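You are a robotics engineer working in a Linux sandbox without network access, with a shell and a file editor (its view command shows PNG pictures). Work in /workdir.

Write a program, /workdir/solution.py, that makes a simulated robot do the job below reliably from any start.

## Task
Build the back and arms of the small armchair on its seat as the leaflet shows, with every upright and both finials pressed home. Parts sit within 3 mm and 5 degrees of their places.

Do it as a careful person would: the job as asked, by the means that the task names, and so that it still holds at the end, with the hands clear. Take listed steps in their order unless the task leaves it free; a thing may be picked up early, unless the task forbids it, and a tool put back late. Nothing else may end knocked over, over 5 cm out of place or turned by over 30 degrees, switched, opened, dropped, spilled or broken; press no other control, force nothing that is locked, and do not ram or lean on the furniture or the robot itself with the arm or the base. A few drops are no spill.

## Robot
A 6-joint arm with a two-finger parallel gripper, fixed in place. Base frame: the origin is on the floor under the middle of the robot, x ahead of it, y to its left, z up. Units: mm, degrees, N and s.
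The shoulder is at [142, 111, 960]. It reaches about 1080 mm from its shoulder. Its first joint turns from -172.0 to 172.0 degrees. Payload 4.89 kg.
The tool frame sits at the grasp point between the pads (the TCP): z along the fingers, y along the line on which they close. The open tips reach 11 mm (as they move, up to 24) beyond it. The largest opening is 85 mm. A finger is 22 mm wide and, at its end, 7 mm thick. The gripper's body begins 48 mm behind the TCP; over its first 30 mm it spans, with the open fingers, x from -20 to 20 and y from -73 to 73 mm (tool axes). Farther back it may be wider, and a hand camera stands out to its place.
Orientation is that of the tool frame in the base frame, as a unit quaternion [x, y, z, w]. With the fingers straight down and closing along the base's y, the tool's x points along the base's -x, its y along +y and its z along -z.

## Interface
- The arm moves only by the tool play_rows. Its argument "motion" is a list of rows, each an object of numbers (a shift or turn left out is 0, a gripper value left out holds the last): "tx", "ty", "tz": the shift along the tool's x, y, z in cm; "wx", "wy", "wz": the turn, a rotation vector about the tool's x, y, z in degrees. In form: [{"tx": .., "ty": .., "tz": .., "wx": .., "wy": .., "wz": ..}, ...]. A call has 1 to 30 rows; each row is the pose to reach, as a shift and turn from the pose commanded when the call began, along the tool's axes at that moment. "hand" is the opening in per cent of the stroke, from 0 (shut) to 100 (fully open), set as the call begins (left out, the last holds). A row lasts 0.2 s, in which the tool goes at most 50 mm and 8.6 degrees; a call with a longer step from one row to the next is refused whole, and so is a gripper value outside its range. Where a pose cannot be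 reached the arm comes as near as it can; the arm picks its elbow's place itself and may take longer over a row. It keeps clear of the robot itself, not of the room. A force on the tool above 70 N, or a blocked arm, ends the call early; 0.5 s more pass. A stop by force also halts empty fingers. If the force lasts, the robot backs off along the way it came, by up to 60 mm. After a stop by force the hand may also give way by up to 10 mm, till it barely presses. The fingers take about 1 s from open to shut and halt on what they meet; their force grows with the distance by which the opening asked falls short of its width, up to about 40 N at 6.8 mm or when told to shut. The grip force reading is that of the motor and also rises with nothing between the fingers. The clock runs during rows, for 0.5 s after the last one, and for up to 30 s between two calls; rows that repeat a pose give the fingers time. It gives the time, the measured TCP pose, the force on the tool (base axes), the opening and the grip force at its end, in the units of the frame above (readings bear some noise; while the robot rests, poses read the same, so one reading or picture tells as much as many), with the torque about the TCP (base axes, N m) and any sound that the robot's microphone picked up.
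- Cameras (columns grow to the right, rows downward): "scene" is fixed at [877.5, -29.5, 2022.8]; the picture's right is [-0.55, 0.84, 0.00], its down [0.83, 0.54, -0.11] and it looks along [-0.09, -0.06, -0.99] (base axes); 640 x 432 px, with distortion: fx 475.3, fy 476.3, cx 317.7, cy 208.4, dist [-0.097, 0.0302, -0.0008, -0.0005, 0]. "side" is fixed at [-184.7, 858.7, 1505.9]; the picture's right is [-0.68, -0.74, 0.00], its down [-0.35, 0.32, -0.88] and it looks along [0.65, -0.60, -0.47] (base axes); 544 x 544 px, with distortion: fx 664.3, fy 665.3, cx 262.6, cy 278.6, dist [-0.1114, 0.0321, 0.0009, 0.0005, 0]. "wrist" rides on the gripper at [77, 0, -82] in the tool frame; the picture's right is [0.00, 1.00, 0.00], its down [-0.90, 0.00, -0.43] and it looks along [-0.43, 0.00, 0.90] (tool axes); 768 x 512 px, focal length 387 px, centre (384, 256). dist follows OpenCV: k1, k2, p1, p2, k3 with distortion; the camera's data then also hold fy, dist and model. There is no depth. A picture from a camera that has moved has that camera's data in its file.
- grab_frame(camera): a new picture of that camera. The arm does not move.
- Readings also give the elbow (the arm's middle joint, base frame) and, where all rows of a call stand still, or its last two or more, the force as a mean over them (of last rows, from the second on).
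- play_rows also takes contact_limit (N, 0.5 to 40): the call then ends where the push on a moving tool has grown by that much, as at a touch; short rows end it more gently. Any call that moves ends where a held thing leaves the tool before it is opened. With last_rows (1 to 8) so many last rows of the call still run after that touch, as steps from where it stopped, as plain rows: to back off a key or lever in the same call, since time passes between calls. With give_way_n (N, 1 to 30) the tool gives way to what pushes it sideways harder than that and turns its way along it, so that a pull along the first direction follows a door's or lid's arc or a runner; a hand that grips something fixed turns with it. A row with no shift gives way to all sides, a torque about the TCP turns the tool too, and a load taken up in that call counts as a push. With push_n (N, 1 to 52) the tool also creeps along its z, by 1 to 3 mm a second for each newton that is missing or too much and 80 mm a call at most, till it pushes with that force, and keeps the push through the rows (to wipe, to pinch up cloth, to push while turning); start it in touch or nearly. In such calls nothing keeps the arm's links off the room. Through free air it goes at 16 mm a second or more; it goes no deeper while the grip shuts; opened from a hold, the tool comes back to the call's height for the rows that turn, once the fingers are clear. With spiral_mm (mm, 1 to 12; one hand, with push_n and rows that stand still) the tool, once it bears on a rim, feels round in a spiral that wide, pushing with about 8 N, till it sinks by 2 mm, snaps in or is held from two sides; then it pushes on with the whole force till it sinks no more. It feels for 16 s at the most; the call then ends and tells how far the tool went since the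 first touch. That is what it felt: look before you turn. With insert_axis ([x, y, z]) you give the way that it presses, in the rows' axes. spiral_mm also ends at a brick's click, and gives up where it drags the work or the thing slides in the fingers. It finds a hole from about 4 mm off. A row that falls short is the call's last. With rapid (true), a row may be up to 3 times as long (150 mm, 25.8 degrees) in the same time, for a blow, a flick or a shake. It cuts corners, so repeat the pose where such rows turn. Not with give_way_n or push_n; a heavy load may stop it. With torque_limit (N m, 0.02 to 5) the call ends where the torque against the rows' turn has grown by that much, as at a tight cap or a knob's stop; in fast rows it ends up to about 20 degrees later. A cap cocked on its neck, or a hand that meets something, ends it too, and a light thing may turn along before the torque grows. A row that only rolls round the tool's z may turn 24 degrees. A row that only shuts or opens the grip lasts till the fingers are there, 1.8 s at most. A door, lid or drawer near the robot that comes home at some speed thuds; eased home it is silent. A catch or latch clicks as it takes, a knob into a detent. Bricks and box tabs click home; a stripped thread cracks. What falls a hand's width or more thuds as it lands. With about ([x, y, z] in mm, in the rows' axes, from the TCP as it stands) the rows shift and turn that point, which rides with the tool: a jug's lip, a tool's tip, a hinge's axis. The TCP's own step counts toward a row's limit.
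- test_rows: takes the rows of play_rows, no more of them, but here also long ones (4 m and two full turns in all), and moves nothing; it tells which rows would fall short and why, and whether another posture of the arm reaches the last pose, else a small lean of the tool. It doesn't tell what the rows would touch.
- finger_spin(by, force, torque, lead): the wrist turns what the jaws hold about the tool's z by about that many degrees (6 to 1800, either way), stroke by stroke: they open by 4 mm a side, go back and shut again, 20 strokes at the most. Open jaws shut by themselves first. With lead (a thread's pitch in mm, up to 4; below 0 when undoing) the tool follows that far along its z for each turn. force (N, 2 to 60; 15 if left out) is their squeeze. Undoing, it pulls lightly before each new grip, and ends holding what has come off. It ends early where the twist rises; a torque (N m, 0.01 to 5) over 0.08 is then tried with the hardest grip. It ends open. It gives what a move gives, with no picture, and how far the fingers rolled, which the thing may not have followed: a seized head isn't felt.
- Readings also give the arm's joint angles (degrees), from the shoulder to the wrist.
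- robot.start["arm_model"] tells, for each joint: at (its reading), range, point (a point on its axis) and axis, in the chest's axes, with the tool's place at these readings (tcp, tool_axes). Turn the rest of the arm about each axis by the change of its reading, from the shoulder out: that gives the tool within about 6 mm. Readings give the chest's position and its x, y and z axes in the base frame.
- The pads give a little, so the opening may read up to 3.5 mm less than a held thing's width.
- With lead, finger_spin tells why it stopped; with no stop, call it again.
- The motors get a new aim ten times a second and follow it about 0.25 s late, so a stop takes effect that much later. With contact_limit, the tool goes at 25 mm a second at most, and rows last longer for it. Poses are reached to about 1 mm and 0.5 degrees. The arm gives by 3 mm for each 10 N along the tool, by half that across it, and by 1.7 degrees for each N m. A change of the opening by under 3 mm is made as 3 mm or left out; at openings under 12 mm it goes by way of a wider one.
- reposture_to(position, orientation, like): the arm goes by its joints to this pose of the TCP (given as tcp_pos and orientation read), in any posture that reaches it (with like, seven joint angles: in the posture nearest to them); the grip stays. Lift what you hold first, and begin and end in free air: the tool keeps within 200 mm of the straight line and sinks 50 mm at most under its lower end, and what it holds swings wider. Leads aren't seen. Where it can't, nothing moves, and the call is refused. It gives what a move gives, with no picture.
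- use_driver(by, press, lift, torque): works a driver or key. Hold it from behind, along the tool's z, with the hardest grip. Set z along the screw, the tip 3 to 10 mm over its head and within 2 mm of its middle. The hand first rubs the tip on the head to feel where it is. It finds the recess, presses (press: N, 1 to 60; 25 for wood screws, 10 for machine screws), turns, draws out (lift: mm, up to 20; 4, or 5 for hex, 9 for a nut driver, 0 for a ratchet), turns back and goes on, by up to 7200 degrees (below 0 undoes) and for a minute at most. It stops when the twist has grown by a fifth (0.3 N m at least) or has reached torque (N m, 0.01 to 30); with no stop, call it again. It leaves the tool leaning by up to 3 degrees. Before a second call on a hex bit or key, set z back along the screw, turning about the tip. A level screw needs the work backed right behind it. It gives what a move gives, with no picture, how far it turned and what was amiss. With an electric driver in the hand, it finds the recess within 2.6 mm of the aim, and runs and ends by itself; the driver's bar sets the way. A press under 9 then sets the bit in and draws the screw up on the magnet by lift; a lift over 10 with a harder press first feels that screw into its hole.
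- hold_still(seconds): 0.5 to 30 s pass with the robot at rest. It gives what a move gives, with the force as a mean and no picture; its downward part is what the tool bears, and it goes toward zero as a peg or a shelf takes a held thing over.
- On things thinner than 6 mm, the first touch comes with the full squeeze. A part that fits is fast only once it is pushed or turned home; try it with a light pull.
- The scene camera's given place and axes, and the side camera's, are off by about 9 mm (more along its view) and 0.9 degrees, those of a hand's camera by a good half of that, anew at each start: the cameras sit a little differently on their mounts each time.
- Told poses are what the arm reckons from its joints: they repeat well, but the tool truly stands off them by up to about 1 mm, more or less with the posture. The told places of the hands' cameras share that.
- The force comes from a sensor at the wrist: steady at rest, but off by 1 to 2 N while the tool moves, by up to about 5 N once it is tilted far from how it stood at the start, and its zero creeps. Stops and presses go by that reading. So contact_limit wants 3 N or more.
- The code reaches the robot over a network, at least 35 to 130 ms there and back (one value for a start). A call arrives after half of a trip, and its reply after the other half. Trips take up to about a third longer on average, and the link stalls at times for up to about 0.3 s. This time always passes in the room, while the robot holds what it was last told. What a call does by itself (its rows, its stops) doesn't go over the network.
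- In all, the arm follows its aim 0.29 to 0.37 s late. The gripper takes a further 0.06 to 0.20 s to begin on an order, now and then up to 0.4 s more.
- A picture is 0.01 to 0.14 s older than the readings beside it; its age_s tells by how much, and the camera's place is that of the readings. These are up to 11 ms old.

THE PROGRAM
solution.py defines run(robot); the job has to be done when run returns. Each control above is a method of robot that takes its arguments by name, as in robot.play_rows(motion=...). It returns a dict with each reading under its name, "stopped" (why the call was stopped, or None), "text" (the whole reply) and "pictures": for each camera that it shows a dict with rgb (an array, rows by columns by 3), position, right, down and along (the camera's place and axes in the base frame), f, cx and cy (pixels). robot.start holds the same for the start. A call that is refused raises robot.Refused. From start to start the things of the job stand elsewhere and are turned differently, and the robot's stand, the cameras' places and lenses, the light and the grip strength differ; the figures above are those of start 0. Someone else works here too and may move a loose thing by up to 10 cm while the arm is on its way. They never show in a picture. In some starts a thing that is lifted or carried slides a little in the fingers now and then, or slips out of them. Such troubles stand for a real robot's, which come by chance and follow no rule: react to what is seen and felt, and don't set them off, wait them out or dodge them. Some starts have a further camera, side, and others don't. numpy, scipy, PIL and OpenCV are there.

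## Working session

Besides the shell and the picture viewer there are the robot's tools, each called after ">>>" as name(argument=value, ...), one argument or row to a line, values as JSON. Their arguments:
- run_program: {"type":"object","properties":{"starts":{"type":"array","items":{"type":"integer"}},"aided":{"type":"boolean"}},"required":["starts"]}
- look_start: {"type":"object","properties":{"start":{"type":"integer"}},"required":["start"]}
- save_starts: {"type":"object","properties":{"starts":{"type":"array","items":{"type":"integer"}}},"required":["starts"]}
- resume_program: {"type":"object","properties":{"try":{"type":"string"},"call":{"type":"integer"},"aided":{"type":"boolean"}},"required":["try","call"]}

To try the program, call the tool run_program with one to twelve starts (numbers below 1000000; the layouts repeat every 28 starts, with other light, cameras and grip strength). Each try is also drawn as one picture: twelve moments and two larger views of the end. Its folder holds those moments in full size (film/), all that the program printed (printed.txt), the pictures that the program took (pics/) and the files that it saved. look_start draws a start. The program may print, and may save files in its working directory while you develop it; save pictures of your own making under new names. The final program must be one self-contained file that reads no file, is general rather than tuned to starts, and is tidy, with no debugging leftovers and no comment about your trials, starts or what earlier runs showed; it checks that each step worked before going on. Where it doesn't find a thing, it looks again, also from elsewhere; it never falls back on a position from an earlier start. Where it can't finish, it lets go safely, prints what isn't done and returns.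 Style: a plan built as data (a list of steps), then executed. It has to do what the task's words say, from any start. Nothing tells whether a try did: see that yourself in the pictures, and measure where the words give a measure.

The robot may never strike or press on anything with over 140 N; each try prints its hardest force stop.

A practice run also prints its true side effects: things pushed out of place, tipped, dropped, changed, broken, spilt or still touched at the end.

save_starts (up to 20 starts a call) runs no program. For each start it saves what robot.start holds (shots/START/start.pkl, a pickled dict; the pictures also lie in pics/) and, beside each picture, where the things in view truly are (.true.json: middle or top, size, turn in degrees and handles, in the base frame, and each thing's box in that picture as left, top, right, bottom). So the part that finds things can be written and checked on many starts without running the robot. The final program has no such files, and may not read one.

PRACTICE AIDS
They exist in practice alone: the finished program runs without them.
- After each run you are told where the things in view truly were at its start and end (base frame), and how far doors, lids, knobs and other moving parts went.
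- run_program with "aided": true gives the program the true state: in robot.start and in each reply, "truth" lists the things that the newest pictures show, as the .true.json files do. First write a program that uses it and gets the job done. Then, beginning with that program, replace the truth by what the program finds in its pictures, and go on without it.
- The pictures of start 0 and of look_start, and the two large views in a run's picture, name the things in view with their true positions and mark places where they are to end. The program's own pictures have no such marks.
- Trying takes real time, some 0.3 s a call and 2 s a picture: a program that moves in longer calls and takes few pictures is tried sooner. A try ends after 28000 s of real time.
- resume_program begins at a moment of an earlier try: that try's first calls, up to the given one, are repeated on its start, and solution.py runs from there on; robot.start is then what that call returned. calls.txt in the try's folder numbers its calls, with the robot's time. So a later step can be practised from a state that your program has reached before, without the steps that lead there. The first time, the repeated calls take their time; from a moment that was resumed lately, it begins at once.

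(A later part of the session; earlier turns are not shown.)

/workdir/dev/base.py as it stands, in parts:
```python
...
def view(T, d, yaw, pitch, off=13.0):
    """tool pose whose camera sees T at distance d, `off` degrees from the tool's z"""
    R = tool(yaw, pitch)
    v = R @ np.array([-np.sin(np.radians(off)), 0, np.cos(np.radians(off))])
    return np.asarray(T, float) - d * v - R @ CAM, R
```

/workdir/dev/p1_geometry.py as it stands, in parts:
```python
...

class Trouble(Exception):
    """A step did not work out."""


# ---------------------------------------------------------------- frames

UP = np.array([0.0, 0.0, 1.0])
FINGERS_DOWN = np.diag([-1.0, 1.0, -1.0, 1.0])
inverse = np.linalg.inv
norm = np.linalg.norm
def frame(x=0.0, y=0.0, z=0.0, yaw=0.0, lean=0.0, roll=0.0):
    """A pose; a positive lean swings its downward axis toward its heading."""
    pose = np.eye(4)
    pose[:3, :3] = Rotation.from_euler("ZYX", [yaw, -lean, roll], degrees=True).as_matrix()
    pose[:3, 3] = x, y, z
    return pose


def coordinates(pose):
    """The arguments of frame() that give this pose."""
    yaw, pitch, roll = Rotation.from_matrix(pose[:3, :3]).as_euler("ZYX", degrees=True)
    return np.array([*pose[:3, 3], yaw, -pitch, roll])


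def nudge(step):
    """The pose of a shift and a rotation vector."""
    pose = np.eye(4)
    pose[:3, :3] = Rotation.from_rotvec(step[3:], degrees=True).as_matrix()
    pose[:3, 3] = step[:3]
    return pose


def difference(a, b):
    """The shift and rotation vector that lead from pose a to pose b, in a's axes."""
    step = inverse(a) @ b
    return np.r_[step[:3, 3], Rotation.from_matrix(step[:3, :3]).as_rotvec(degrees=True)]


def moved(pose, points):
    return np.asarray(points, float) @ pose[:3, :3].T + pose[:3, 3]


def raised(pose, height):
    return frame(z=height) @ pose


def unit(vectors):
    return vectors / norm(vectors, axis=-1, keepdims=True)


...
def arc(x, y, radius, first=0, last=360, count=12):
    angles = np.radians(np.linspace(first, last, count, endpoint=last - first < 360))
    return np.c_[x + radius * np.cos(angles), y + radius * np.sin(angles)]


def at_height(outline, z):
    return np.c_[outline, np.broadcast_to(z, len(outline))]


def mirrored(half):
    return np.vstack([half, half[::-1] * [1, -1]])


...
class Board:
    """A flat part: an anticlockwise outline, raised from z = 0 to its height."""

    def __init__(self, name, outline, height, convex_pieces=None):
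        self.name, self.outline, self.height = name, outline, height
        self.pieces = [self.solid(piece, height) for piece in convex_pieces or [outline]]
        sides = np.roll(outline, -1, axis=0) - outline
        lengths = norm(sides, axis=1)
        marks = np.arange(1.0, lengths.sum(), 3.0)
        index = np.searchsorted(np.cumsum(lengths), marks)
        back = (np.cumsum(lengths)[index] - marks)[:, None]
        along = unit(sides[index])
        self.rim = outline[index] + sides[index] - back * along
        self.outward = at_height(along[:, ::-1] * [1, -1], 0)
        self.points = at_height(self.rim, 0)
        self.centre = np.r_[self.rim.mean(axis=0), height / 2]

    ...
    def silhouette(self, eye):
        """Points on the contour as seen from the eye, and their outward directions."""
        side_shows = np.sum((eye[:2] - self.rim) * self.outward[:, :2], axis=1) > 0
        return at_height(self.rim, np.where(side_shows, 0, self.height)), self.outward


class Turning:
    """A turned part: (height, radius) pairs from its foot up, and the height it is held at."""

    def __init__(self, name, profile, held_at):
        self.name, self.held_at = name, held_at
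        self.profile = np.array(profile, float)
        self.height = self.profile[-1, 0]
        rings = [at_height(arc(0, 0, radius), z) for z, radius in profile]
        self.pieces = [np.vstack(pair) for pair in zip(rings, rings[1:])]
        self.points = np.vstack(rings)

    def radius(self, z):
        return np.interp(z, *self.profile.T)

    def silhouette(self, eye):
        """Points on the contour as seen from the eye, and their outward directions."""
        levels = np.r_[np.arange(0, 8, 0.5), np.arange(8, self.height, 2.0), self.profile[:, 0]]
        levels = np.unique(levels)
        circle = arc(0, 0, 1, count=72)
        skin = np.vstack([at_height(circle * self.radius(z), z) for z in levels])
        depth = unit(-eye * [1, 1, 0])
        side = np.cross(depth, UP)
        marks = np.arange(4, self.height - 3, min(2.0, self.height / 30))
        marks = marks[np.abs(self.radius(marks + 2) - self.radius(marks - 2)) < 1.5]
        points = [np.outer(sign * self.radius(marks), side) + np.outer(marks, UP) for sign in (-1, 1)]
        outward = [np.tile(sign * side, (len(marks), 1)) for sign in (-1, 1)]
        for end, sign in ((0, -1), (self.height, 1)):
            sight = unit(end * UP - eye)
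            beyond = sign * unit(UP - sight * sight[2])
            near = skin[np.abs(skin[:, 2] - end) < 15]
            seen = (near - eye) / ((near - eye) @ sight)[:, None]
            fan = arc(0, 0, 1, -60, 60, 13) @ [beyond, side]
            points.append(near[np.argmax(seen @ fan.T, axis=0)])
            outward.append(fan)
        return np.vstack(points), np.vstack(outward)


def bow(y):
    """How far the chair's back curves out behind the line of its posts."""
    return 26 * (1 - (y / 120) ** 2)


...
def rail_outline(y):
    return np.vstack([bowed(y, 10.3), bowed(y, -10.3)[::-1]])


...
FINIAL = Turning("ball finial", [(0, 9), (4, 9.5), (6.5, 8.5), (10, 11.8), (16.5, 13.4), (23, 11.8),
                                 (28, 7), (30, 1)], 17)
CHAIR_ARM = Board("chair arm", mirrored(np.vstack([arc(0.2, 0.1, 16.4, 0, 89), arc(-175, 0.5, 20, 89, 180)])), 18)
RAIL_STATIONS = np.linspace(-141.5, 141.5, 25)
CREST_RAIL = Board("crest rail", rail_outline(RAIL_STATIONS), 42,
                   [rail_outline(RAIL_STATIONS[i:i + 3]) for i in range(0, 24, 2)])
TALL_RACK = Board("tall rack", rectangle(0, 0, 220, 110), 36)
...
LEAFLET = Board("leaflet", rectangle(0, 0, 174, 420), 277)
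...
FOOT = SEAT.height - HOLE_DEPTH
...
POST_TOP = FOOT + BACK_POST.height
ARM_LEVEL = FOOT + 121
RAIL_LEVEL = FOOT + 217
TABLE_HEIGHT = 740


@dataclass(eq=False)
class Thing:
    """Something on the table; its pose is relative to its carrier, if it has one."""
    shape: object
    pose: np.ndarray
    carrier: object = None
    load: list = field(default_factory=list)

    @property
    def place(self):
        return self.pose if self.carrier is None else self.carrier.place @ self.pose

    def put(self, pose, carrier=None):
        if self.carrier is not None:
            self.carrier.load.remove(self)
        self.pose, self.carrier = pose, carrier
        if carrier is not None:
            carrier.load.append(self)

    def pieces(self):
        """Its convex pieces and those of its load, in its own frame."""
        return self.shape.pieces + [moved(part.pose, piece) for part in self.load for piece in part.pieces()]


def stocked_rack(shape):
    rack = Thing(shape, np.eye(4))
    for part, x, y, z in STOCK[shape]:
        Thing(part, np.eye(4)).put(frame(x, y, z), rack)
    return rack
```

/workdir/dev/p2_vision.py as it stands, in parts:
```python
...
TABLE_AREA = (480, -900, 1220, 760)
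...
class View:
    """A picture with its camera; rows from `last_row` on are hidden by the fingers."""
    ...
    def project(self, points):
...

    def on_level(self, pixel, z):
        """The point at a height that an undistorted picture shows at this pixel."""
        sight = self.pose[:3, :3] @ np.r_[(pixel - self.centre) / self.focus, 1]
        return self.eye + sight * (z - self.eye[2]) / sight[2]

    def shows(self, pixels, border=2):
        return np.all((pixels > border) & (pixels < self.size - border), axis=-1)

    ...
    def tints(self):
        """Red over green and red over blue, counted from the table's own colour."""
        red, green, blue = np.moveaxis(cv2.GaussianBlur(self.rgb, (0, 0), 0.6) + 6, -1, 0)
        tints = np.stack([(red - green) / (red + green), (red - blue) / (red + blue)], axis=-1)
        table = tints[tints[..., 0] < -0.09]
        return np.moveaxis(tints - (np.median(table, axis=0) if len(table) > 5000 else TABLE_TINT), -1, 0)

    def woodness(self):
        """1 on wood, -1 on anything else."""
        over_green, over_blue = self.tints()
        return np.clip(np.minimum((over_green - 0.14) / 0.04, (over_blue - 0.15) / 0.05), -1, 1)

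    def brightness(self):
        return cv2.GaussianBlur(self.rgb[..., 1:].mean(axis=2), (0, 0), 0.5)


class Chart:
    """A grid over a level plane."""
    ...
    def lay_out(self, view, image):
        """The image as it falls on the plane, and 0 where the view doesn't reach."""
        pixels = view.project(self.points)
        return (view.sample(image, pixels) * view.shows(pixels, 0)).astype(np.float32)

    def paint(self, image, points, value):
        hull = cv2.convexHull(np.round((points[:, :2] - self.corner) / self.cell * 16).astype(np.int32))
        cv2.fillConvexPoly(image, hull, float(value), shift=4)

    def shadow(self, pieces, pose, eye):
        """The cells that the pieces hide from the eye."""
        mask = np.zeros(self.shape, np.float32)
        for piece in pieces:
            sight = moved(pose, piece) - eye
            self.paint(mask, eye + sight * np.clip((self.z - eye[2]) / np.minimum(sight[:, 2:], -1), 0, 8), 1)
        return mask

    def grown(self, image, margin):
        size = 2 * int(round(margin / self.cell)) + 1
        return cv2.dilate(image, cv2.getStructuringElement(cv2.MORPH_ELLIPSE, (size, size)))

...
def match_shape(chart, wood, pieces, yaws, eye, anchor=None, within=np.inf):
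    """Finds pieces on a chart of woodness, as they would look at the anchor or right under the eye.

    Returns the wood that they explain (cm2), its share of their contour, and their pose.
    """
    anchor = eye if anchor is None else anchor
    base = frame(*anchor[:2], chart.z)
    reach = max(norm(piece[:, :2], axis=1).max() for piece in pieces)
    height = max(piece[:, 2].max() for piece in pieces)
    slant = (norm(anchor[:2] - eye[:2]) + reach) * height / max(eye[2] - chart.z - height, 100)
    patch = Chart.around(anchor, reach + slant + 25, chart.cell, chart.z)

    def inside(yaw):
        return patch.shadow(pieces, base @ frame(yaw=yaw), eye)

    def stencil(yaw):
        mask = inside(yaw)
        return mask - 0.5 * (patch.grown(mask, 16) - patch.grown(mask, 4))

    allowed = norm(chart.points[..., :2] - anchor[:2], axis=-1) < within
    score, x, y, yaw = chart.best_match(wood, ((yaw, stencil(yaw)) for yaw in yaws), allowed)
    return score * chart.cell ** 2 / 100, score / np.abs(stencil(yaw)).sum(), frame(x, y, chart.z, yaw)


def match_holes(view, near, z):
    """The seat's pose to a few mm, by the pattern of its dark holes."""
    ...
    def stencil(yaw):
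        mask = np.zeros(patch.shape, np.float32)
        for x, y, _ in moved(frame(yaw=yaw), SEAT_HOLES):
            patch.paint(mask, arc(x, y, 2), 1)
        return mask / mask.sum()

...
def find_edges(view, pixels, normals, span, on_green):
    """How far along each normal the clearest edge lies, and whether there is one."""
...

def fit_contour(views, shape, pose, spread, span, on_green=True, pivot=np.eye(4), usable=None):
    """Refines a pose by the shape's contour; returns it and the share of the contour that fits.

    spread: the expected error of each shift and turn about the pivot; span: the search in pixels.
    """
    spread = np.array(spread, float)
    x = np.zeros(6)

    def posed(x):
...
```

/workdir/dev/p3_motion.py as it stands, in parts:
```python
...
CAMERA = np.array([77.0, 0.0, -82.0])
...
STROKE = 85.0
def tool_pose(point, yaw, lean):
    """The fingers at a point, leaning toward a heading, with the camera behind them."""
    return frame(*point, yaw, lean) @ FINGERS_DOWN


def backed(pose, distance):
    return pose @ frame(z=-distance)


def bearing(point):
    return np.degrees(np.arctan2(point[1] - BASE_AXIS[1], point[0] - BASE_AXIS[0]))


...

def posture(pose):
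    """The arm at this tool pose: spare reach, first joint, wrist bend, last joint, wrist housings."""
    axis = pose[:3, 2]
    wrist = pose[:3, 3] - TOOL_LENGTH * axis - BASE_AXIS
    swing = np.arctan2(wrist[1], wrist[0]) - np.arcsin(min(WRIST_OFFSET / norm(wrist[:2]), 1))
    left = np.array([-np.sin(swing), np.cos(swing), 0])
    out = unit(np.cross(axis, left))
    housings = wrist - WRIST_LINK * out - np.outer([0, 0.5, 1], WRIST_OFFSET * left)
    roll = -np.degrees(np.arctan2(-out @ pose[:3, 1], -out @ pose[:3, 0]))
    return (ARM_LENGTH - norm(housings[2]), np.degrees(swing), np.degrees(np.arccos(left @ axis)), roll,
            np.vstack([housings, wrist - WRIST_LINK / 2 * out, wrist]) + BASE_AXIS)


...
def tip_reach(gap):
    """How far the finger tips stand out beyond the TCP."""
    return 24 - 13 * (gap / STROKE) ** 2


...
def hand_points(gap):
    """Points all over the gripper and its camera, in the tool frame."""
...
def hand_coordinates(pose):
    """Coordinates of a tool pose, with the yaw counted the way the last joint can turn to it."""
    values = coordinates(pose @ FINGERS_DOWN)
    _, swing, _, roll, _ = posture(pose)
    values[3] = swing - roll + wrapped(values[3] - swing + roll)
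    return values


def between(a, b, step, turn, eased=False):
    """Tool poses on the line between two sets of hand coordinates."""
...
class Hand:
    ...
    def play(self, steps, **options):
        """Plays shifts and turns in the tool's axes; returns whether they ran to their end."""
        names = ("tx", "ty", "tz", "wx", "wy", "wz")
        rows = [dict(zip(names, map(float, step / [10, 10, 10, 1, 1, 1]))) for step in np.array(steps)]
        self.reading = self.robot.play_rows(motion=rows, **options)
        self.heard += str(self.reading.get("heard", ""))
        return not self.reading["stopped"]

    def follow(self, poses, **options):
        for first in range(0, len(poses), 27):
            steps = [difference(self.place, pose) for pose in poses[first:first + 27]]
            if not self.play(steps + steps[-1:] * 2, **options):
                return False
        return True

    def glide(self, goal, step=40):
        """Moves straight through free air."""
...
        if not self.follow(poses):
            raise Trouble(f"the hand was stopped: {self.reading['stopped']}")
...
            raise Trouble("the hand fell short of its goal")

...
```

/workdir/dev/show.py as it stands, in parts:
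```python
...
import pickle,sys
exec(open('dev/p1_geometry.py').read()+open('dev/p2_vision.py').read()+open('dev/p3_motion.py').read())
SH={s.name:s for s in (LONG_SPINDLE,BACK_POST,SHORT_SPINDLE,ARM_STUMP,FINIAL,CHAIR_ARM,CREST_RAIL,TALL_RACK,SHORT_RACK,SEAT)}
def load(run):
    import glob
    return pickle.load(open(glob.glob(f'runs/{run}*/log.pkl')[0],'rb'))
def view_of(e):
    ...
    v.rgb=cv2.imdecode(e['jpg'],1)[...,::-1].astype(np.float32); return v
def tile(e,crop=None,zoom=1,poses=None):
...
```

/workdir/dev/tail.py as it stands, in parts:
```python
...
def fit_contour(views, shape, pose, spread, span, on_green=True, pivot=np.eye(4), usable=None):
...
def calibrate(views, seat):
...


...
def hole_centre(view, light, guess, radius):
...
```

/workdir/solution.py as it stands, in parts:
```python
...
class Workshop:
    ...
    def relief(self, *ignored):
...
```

View /workdir/pics/show.png

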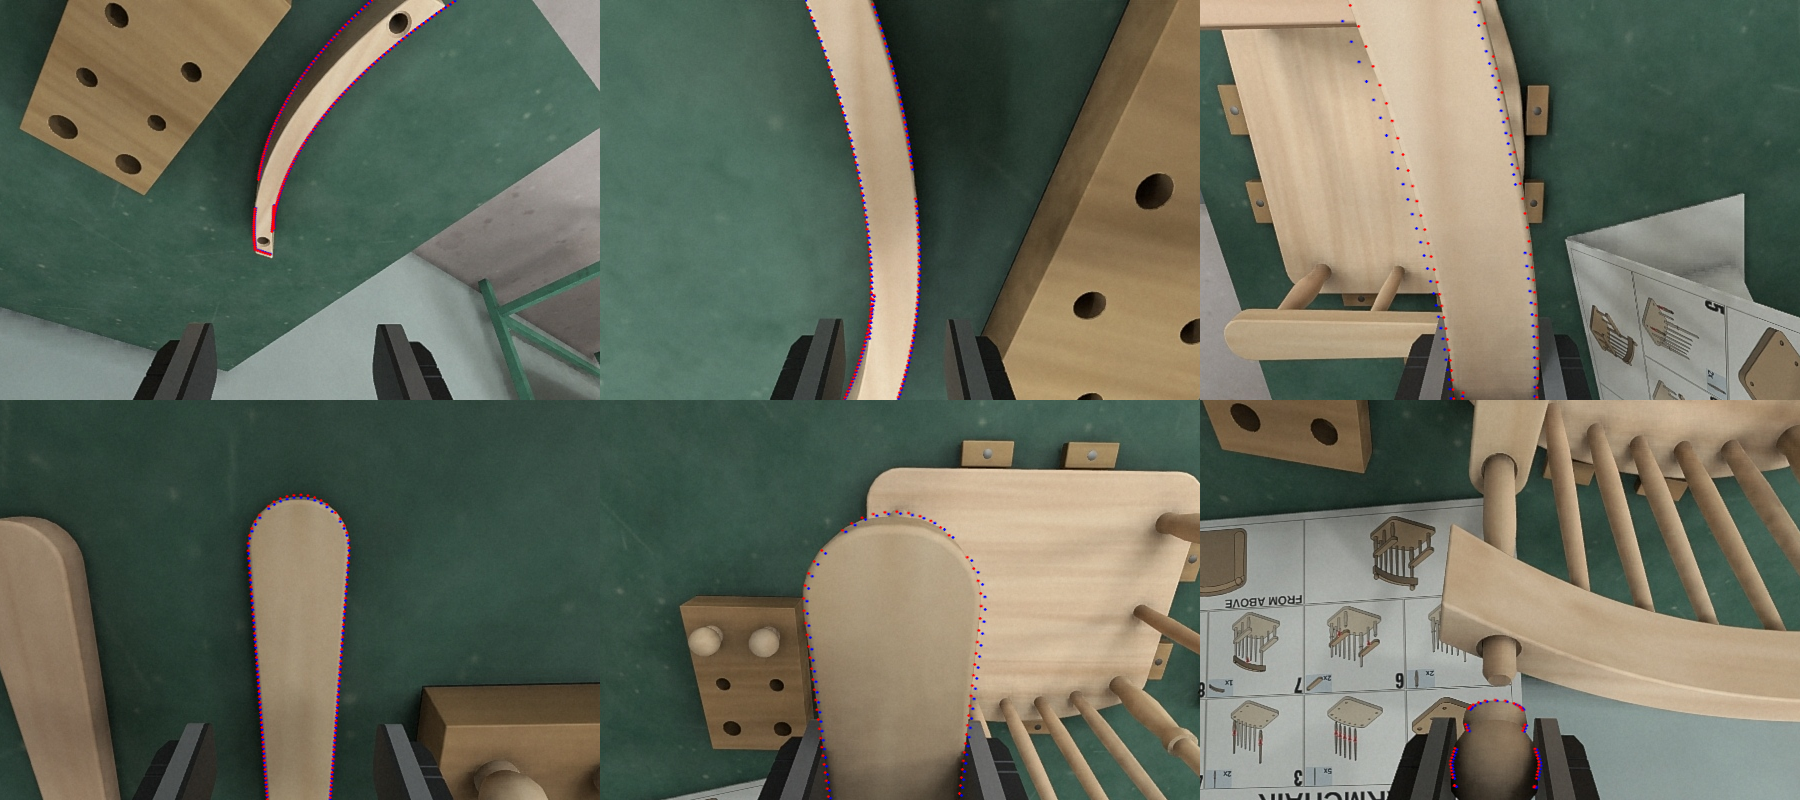

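```bash
cd /workdir; python - <<'E'
p=open('dev/p1_geometry.py').read()
p=p.replace('''    def __init__(self, name, outline, height, convex_pieces=None):
        self.name, self.outline, self.height = name, outline, height''','''    def __init__(self, name, outline, height, bevel=0.0, convex_pieces=None):
        self.name, self.height, self.bevel = name, height, bevel''')
p=p.replace("np.where(side_shows, 0, self.height))","np.where(side_shows, self.bevel, self.height - self.bevel))")
p=p.replace('''rail_outline(RAIL_STATIONS), 42,
''','''rail_outline(RAIL_STATIONS), 42, 1,
''')
open('dev/p1_geometry.py','w').write(p)
E
cat > dev/shapefit.py <<'E'
exec(open('dev/show.py').read().split("if __name__")[0])
np.set_printoptions(suppress=True,linewidth=220,precision=2)
L=pickle.load(open('/workdir/runs/005_start0/log.pkl','rb')); V=[View(r['pictures']['wrist'],316) for n,r in L]
s=match_holes(V[0],np.array([800,-40.]),740)
for k in range(2): m,s,e=calibrate(V[:14],s)
for v in V: v.pose=v.told@m
z=s[2,3]
def arm(p): return Board('a',mirrored(np.vstack([arc(0,0.01,p[0],0,89),arc(-p[2],0.01,p[1],89,180)])),18,p[3])
def rail(p):
    y=np.linspace(-p[0],p[0],41); c=np.c_[26-p[2]*(y/120)**2-p[4]*((y/120)**4-(y/120)**2),y]; t=unit(np.gradient(c,axis=0,edge_order=2)); n=np.c_[t[:,1],-t[:,0]]
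    n=n*(1-p[5])+p[5]*np.array([1,0])/ (n[:,:1]**p[6])
    return Board('r',np.vstack([c+p[1]*n,(c-p[1]*n)[::-1]]),42,p[3])
def logged(run,ids): 
    L=load(run); return [([view_of(L[i])],L[i]['out']) for i in ids]
sets={'arm':(arm,[16.5,20.4,175,1.5],logged('013',[0,2,4,6])+logged('010',[1,2,4])+[([V[i] for i in (18,19,20)],frame(929,-426.5,z,0))],[(0,0)]),
      'rail':(rail,[137,10.2,26,1,0,0.3,0],logged('013',[8])+[([V[i] for i in (25,26,27)],frame(791,433,z,244))],[(0,-120),(0,120)])}
for name,(make,p,data,holes) in sets.items():
    p=np.array(p,float); poses=[fit_contour(vs,make(p),P,[5,5,0,0,0,2],8)[0] for vs,P in data]
    for it in range(4):
        sh=make(p); E=[]
        for k,((vs,_),P) in enumerate(zip(data,poses)):
            for v in vs:
                eye=moved(inverse(P),v.eye); pts,out=sh.silhouette(eye); px=v.project(moved(P,pts)); tg=unit(v.project(moved(P,pts+0.1*np.cross(UP,out)))-px); n=tg[:,::-1]*[1,-1]
                n*=np.sign(np.sum(n*(v.project(moved(P,pts+0.1*out))-px),1))[:,None]; o,ok=find_edges(v,px,n,4,True); ok&=v.shows(px,4)
                E.append((k,v,(px+n*o[:,None])[ok],pts[ok,2]>5))
        def res(x):
            sh=make(x[:len(p)]); R=[]
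            from scipy.spatial import cKDTree
            tree=cKDTree(sh.rim)
            for k,v,e,top in E:
                P=poses[k]@frame(*x[len(p)+3*k:][:2],0,x[len(p)+3*k+2]); zz=P[2,3]+np.where(top,sh.height-sh.bevel,sh.bevel)
                q=moved(inverse(P),np.array([v.on_level(a,b) for a,b in zip(e,zz)])); i=tree.query(q[:,:2])[1]
                R.append(np.sum((q[:,:2]-sh.rim[i])*sh.outward[i,:2],1))
            return np.concatenate(R+[(x[:len(p)]-p)*0.01])
        f=least_squares(res,np.r_[p,np.zeros(3*len(poses))],loss='soft_l1',f_scale=0.2,diff_step=None,max_nfev=8)
        poses=[P@frame(*f.x[len(p)+3*k:][:2],0,f.x[len(p)+3*k+2]) for k,P in enumerate(poses)]; p=f.x[:len(p)]
    print(name,p,np.median(abs(f.fun)))
    for (vs,_),P in zip(data,poses):
        for v in vs:
            for h in holes:
                g=moved(P,[*h,make(p).height])
                for r in (6.3,7,7.7,8.5,9.3):
                    px=hole_centre(v,v.brightness(),g,r)
                    if px is not None: print('  hole',r,moved(inverse(P),v.on_level(px,g[2]))[:2]); break
E
python dev/shapefit.py
```

```text
arm [ 16.51  20.67 177.13   0.79] 0.2709124188270648
  hole 7.7 [-2.95  0.85]
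  hole 7.7 [-2.7  0.7]
  hole 7.7 [-1.84  1.15]
  hole 7.7 [-2.21  1.04]
  hole 7.7 [-1.69  1.31]
  hole 8.5 [-1.57  0.47]
  hole 7.7 [-2.51  0.31]
rail [143.62  10.82  25.95   0.91  -0.15   1.     0.04] 0.2455686269502752
```

```bash
cd /workdir; python - <<'E'
p=open('dev/p1_geometry.py').read()
old=p[p.index("class Turning:"):p.index("def bow(y):")]
new='''class Turning:
    """A turned part: (height, radius) pairs from its foot up, and the height it is held at."""

    def __init__(self, name, profile, held_at):
        self.name, self.held_at = name, held_at
        self.profile = np.array(profile, float)
        self.height = self.profile[-1, 0]
        rings = [at_height(arc(0, 0, radius), z) for z, radius in profile]
        self.pieces = [np.vstack(pair) for pair in zip(rings, rings[1:])]
        self.points = np.vstack(rings)
        marks = np.arange(3, self.height - 3, min(2.0, self.height / 30))
        self.marks = marks[(np.abs(self.radius(marks + 6) - self.radius(marks - 2)) < 1.6) | (self.height < 50)]
        shoulders = [z for (below, inner), (z, outer) in zip(profile, profile[1:]) if z - below < 1 and outer > inner]
        self.ends = [(z, sign, np.vstack([at_height(arc(0, 0, self.radius(z - sign * step), count=72), z - sign * step)
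                                          for step in (0, 0.8, 1.7, 3, 5, 8, 12)]))
                     for z, sign in [(0, -1), (self.height, 1)] + [(z, -1) for z in shoulders]]

    def radius(self, z):
        return np.interp(z, *self.profile.T)

    def silhouette(self, eye):
        """Points on the contour as seen from the eye, and their outward directions."""
        side = np.cross(unit(-eye * [1, 1, 0]), UP)
        points = [np.outer(sign * self.radius(self.marks), side) + np.outer(self.marks, UP) for sign in (-1, 1)]
        outward = [np.tile(sign * side, (len(self.marks), 1)) for sign in (-1, 1)]
        for z, sign, skin in self.ends:
            sight = unit(z * UP - eye)
            fan = arc(0, 0, 1, -60, 60, 15) @ [sign * unit(UP - sight * sight[2]), side]
            seen = (skin - eye) / ((skin - eye) @ sight)[:, None]
            points.append(skin[np.argmax(seen @ fan.T, axis=0)])
            outward.append(fan)
        return np.vstack(points), np.vstack(outward)


'''
p=p.replace(old,new)
p=p.replace("arc(0.2, 0.1, 16.4, 0, 89), arc(-175, 0.5, 20, 89, 180)])), 18)","arc(0.8, 0.1, 16.3, 0, 89), arc(-174.4, 0.1, 20.3, 89, 180)])), 18, 1.5)")
p=p.replace("RAIL_LEVEL = FOOT + 217","RAIL_LEVEL = FOOT + 216\nFINIAL_LEVEL = POST_TOP - 12")
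p=p.replace('''class Trouble(Exception):
    """A step did not work out."""
''','''class Trouble(Exception):
    """A step did not work out, but may if tried again."""


class DeadEnd(Exception):
    """The job can't be taken further."""
''')
p=p.replace('''    pose: np.ndarray
    carrier: object = None''','''    pose: np.ndarray = field(default_factory=lambda: NOWHERE)
    carrier: object = None''')
p=p.replace("TABLE_HEIGHT = 740\n","TABLE_HEIGHT = 740\nNOWHERE = frame(-3000)\n")
p=p.replace('''    rack = Thing(shape, np.eye(4))''','''    rack = Thing(shape)''').replace("Thing(part, np.eye(4)).put","Thing(part).put")
open('dev/p1_geometry.py','w').write(p)

p=open('dev/p2_vision.py').read()
old=p[p.index("def fit_contour("):]
new='''def fit_contour(view, shape, pose, spread, span, on_green=False, pivot=np.zeros(3), above=-np.inf):
    """Refines a pose by the shape's contour; returns it and the share of the contour that fits.

    spread: the expected error of each shift and turn about the pivot; span: the search in pixels;
    above: the height in the shape's frame below which it is hidden.
    """
    about = frame(*pivot)
    x = np.zeros(7)  # the last unknown is how far blur pushes all edges outward

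    def posed(x):
        return pose @ about @ nudge(x[:6] * spread) @ inverse(about)

    for search in (span, span, max(span / 2, 2), max(span / 4, 2), 2):
        eye = moved(inverse(posed(x)), view.eye)
        points, outward = shape.silhouette(eye)
        pixels, along, away = (view.project(moved(posed(x), points + 0.1 * step))
                               for step in (0, unit(np.cross(outward, points - eye)), outward))
        normals = unit(along - pixels)[:, ::-1] * [1, -1]
        normals *= np.sign(np.sum(normals * (away - pixels), axis=1))[:, None]
        offsets, clear = find_edges(view, pixels, normals, search, on_green)
        shown = view.shows(pixels, 4) & (points[:, 2] > above)
        points, normals, edges = (a[shown & clear] for a in (points, normals, pixels + normals * offsets[:, None]))

        def misfit(x):
            return np.sum((view.project(moved(posed(x), points)) - edges) * normals, axis=1) + 0.5 * x[6]

        for _ in range(5):
            errors = misfit(x)
            slopes = np.stack([(misfit(x + 1e-3 * axis) - errors) / 1e-3 for axis in np.eye(7)], axis=1)
            weighted = slopes.T / (1 + (errors / (search / 4)) ** 2) / search
            x = x - np.linalg.solve(weighted @ slopes + np.eye(7), weighted @ errors + x)
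    return posed(x), np.sum(np.abs(misfit(x)) < 1.2) / max(shown.sum(), 20)


def table_top(view):
    """A chart of the table's area, and the cells of it that the table covers."""
    chart = Chart(TABLE_AREA, 4.0, TABLE_HEIGHT)
    green = (chart.lay_out(view, view.greenness()) > 0.5).astype(np.uint8)
    _, labels, stats, _ = cv2.connectedComponentsWithStats(cv2.morphologyEx(green, cv2.MORPH_OPEN, np.ones((7, 7))))
    areas = stats[:, cv2.CC_STAT_AREA]
    if len(areas) < 2:
        raise Trouble("the table isn't to be seen")
    top = np.zeros(chart.shape, np.float32)
    chart.paint(top, chart.points[(labels > 0) & (areas[labels] > areas[1:].max() / 5)], 1)
    return chart, top


class Survey:
    """Where a picture shows wood on the table."""

    def __init__(self, view, chart, top):
        self.view, self.chart = view, chart
        wood = chart.lay_out(view, view.woodness())
        self.wood = np.where(chart.grown(top, 30) > 0, wood, -1)
        self.paper = top * np.where((chart.lay_out(view, view.greenness()) > 0.5) | (wood > 0), -1, 1).astype(np.float32)

    def discount(self, thing):
        """Leaves a known thing out of later searches."""
        known = self.chart.grown(self.chart.shadow(thing.pieces(), thing.place, self.view.eye), 6) > 0
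        self.wood[known] = np.minimum(self.wood[known], 0)

    def find(self, thing):
        """The pose of the best match and the share of it that fits."""
        image = self.paper if thing.shape is LEAFLET else self.wood
        _, pose = match_shape(self.chart, image, thing.shape.pieces, range(0, 360, 6), self.view.eye)
        yaws = coordinates(pose)[3] + np.add.outer([0, 180], np.arange(-12, 13, 2)).ravel()
        share, pose = match_shape(self.chart, image, thing.pieces(), yaws, self.view.eye, pose[:3, 3], 200)
        return pose, share
'''
p=p.replace(old,new)
p=p.replace('''    def brightness(self):''','''    def greenness(self):
        """1 on the bare table, 0 on anything else."""
        over_green, over_blue = self.tints()
        return 1.0 * ((over_green < 0.055) & (np.abs(over_blue) < 0.1))

    def brightness(self):''')
p=p.replace("    Returns the wood that they explain (cm2), its share of their contour, and their pose.","    Returns the share of them that fits, and their pose.")
p=p.replace("return score * chart.cell ** 2 / 100, score / np.abs(stencil(yaw)).sum(), frame","return score / np.abs(stencil(yaw)).sum(), frame")
old=p[p.index("    def on_level("):p.index("    def shows(self")]
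p=p.replace(old,"")
open('dev/p2_vision.py','w').write(p)

p=open('dev/p3_motion.py').read()
p=p.replace('''def posture(pose):''','''def in_sight(pose, points):
    """Whether the wrist camera shows all points clear of the fingers from this tool pose."""
    x, y, z = (moved(inverse(pose), points) - CAMERA).T
    return np.all((x < 0.09 * z) & (x > -0.52 * z) & (np.abs(y) < 0.85 * z))


def posture(pose):''')
old=p[p.index("    def follow(self"):]
new='''    def glide(self, goal, step=40, **options):
        """Moves straight through free air."""
        poses = between(hand_coordinates(self.place), hand_coordinates(goal), step, 7, eased=True)
        for first in range(0, len(poses), 28):
            steps = [difference(self.place, pose) for pose in poses[first:first + 28]]
            if not self.play(steps + steps[-1:] * 2, **options):
                raise Trouble(f"the hand was {self.reading['stopped']}")
        if norm(self.place[:3, 3] - goal[:3, 3]) > 12:
            raise Trouble("the hand fell short of its goal")

    def settle(self, goal):
        """Glides gently to the goal and trims off what error is left."""
        for _ in range(3):
            self.glide(goal, 12, contact_limit=8)
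            error = difference(self.place, goal)
            if norm(error[:3]) < 0.7 and norm(error[3:]) < 0.3:
                return

    def shift(self, way, step, limit=None):
        """Moves by a vector in base axes; returns False where the push against it grew by the limit."""
        count = int(norm(way) / step) + 1
        local = np.r_[way @ self.place[:3, :3], 0, 0, 0] / count
        before = self.force
        for done in range(0, count, 27):
            steps = [local * (k + 1) for k in range(min(27, count - done))]
            if not self.play(steps + steps[-1:] * 3, **({"contact_limit": limit} if limit else {})):
                return False
            if limit and (before - self.force) @ unit(way) > limit - 1:
                return False
        return True

    def spiral(self):
        """Feels round for a hole under what it holds."""
        self.play(np.zeros((3, 6)), push_n=9.0, spiral_mm=4.5, insert_axis=(-UP @ self.place[:3, :3]).tolist())

    def relax(self, free_force):
        """Gives way until the force is back at its value in free air."""
        for _ in range(4):
            push = self.force - free_force
            if norm(push) < 3.5:
                return
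            self.shift(push * [0.2, 0.2, 0.4], 3)

    def set_gap(self, gap):
        self.play(np.zeros((7, 6)), hand=float(min(100, 100 * gap / STROKE)))
'''
p=p.replace(old,new)
open('dev/p3_motion.py','w').write(p)
E
cat > dev/p4_job.py <<'E'
# ---------------------------------------------------------------- choosing grips

APPROACH = 75
LIFT = 45
HOVER = 25


@dataclass(frozen=True, eq=False)
class Grip:
    """A tool pose in a part's frame, the part's width there, and how little the grip is liked.

    With a roll, the hand comes in leaning sideways and the part tips to suit as the fingers shut.
    """
    pose: np.ndarray
    width: float
    cost: float = 0.0
    roll: float = 0.0

    @property
    def opening(self):
        return round(self.width + 12 + abs(self.roll) / 2)

    @property
    def entry(self):
        return self.pose @ frame(roll=self.roll)


def tip_grip(point, yaw, lean, width, cost, roll=0):
    """A grip that has the lowest edge of the finger tips at a point."""
    tips = tool_pose(point, yaw, lean) @ frame(-11 * np.sign(lean))
    return Grip(backed(tips, tip_reach(width)), width, cost, roll)


@lru_cache(maxsize=None)
def grips(shape, makeshift=False):
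    """Ways to hold a part, best first; makeshift ones only serve to bring it nearer."""
    if shape is CHAIR_ARM and makeshift:
        found = [tip_grip((x, 0, 3), yaw, lean, 33 - x * 0.046, abs(x + 95) / 15 + abs(lean) / 15)
                 for x, yaw, lean in product(range(-170, 0, 25), (0, 180), range(-45, 46, 15))]
    elif shape is CHAIR_ARM:
        found = [tip_grip((x, 0, 3), 0, lean, 33 - x * 0.046, abs(x + 125) / 15 + abs(lean) / 15)
                 for x, lean in product((-125, -110, -145), (-15, 0, 10, 20, 30))]
    elif shape is CREST_RAIL:
        found = [tip_grip((bow(y), y, 12), side + np.degrees(np.arctan(y / 277)), lean, 20.5,
                          abs(y) / 15 + abs(lean) / 15 + abs(roll) / 5, roll)
                 for y, side, lean, roll in product(range(-90, 91, 30 if makeshift else 15), (-90, 90),
                                                    range(-45, 46, 15), (0, -8, 8, -16, 16) if makeshift else (0,))]
    elif shape is FINIAL:
        found = [tip_grip((x, 0, 3), 0, lean, 26, abs(lean - 30) / 5) for x, lean in ((-5, 30), (-7, 20), (-2, 40))]
    else:
        found = [Grip(backed(tool_pose(shape.held_at * UP, 0, 45), 8), 2 * shape.radius(shape.held_at))]
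    return sorted(found, key=lambda grip: grip.cost)


def roomiest(relief, place, tool, opening, lift, spins):
    """A part's pose, spun about its axis if it may be, and the room that this leaves the hand."""
    def leeway(pose):
        way_in = [backed(pose @ tool, APPROACH * share) for share in (0, 1 / 3, 2 / 3, 1)]
        return relief.leeway([raised(pose @ tool, lift), *way_in], hand_points(opening))

    poses = [frame(*place[:3, 3], bearing(place[:3, 3]) + turn) for turn in sorted(range(-75, 76, 5), key=abs)]
    return max(((pose, leeway(pose)) for pose in (poses if spins else [place])), key=lambda pair: pair[1])


def choose_grip(relief, shape, source, target, lift, makeshift=False):
    """The best grip that works at both places, with the part's poses there, or None."""
    best, best_cost, spins = None, np.inf, isinstance(shape, Turning)
    for grip in grips(shape, makeshift):
        if grip.cost - 2 < best_cost:
            start, room = roomiest(relief, source, grip.entry, grip.opening, LIFT, spins)
            if room and target is not None:
                end, room = min((target, room), roomiest(relief, target, grip.pose, grip.opening, lift, spins),
                                key=lambda pair: pair[1]) if False else (None, room)
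            cost = grip.cost - room / 6
            if room and cost < best_cost:
                best, best_cost = (grip, start, end), cost
    return best
E
grep -n "def tip_grip" -A4 dev/p4_job.py >/dev/null; sed -n '/^def route/,/^class Hand/p' dev/p3_motion.py | head -5
```

```text
def route(start, goal, relief, points):
    """Corners of a free way: straight, or else up, drawn in toward the base as need be, and down."""
    a, b = hand_coordinates(start), hand_coordinates(goal)
    known = {}
```

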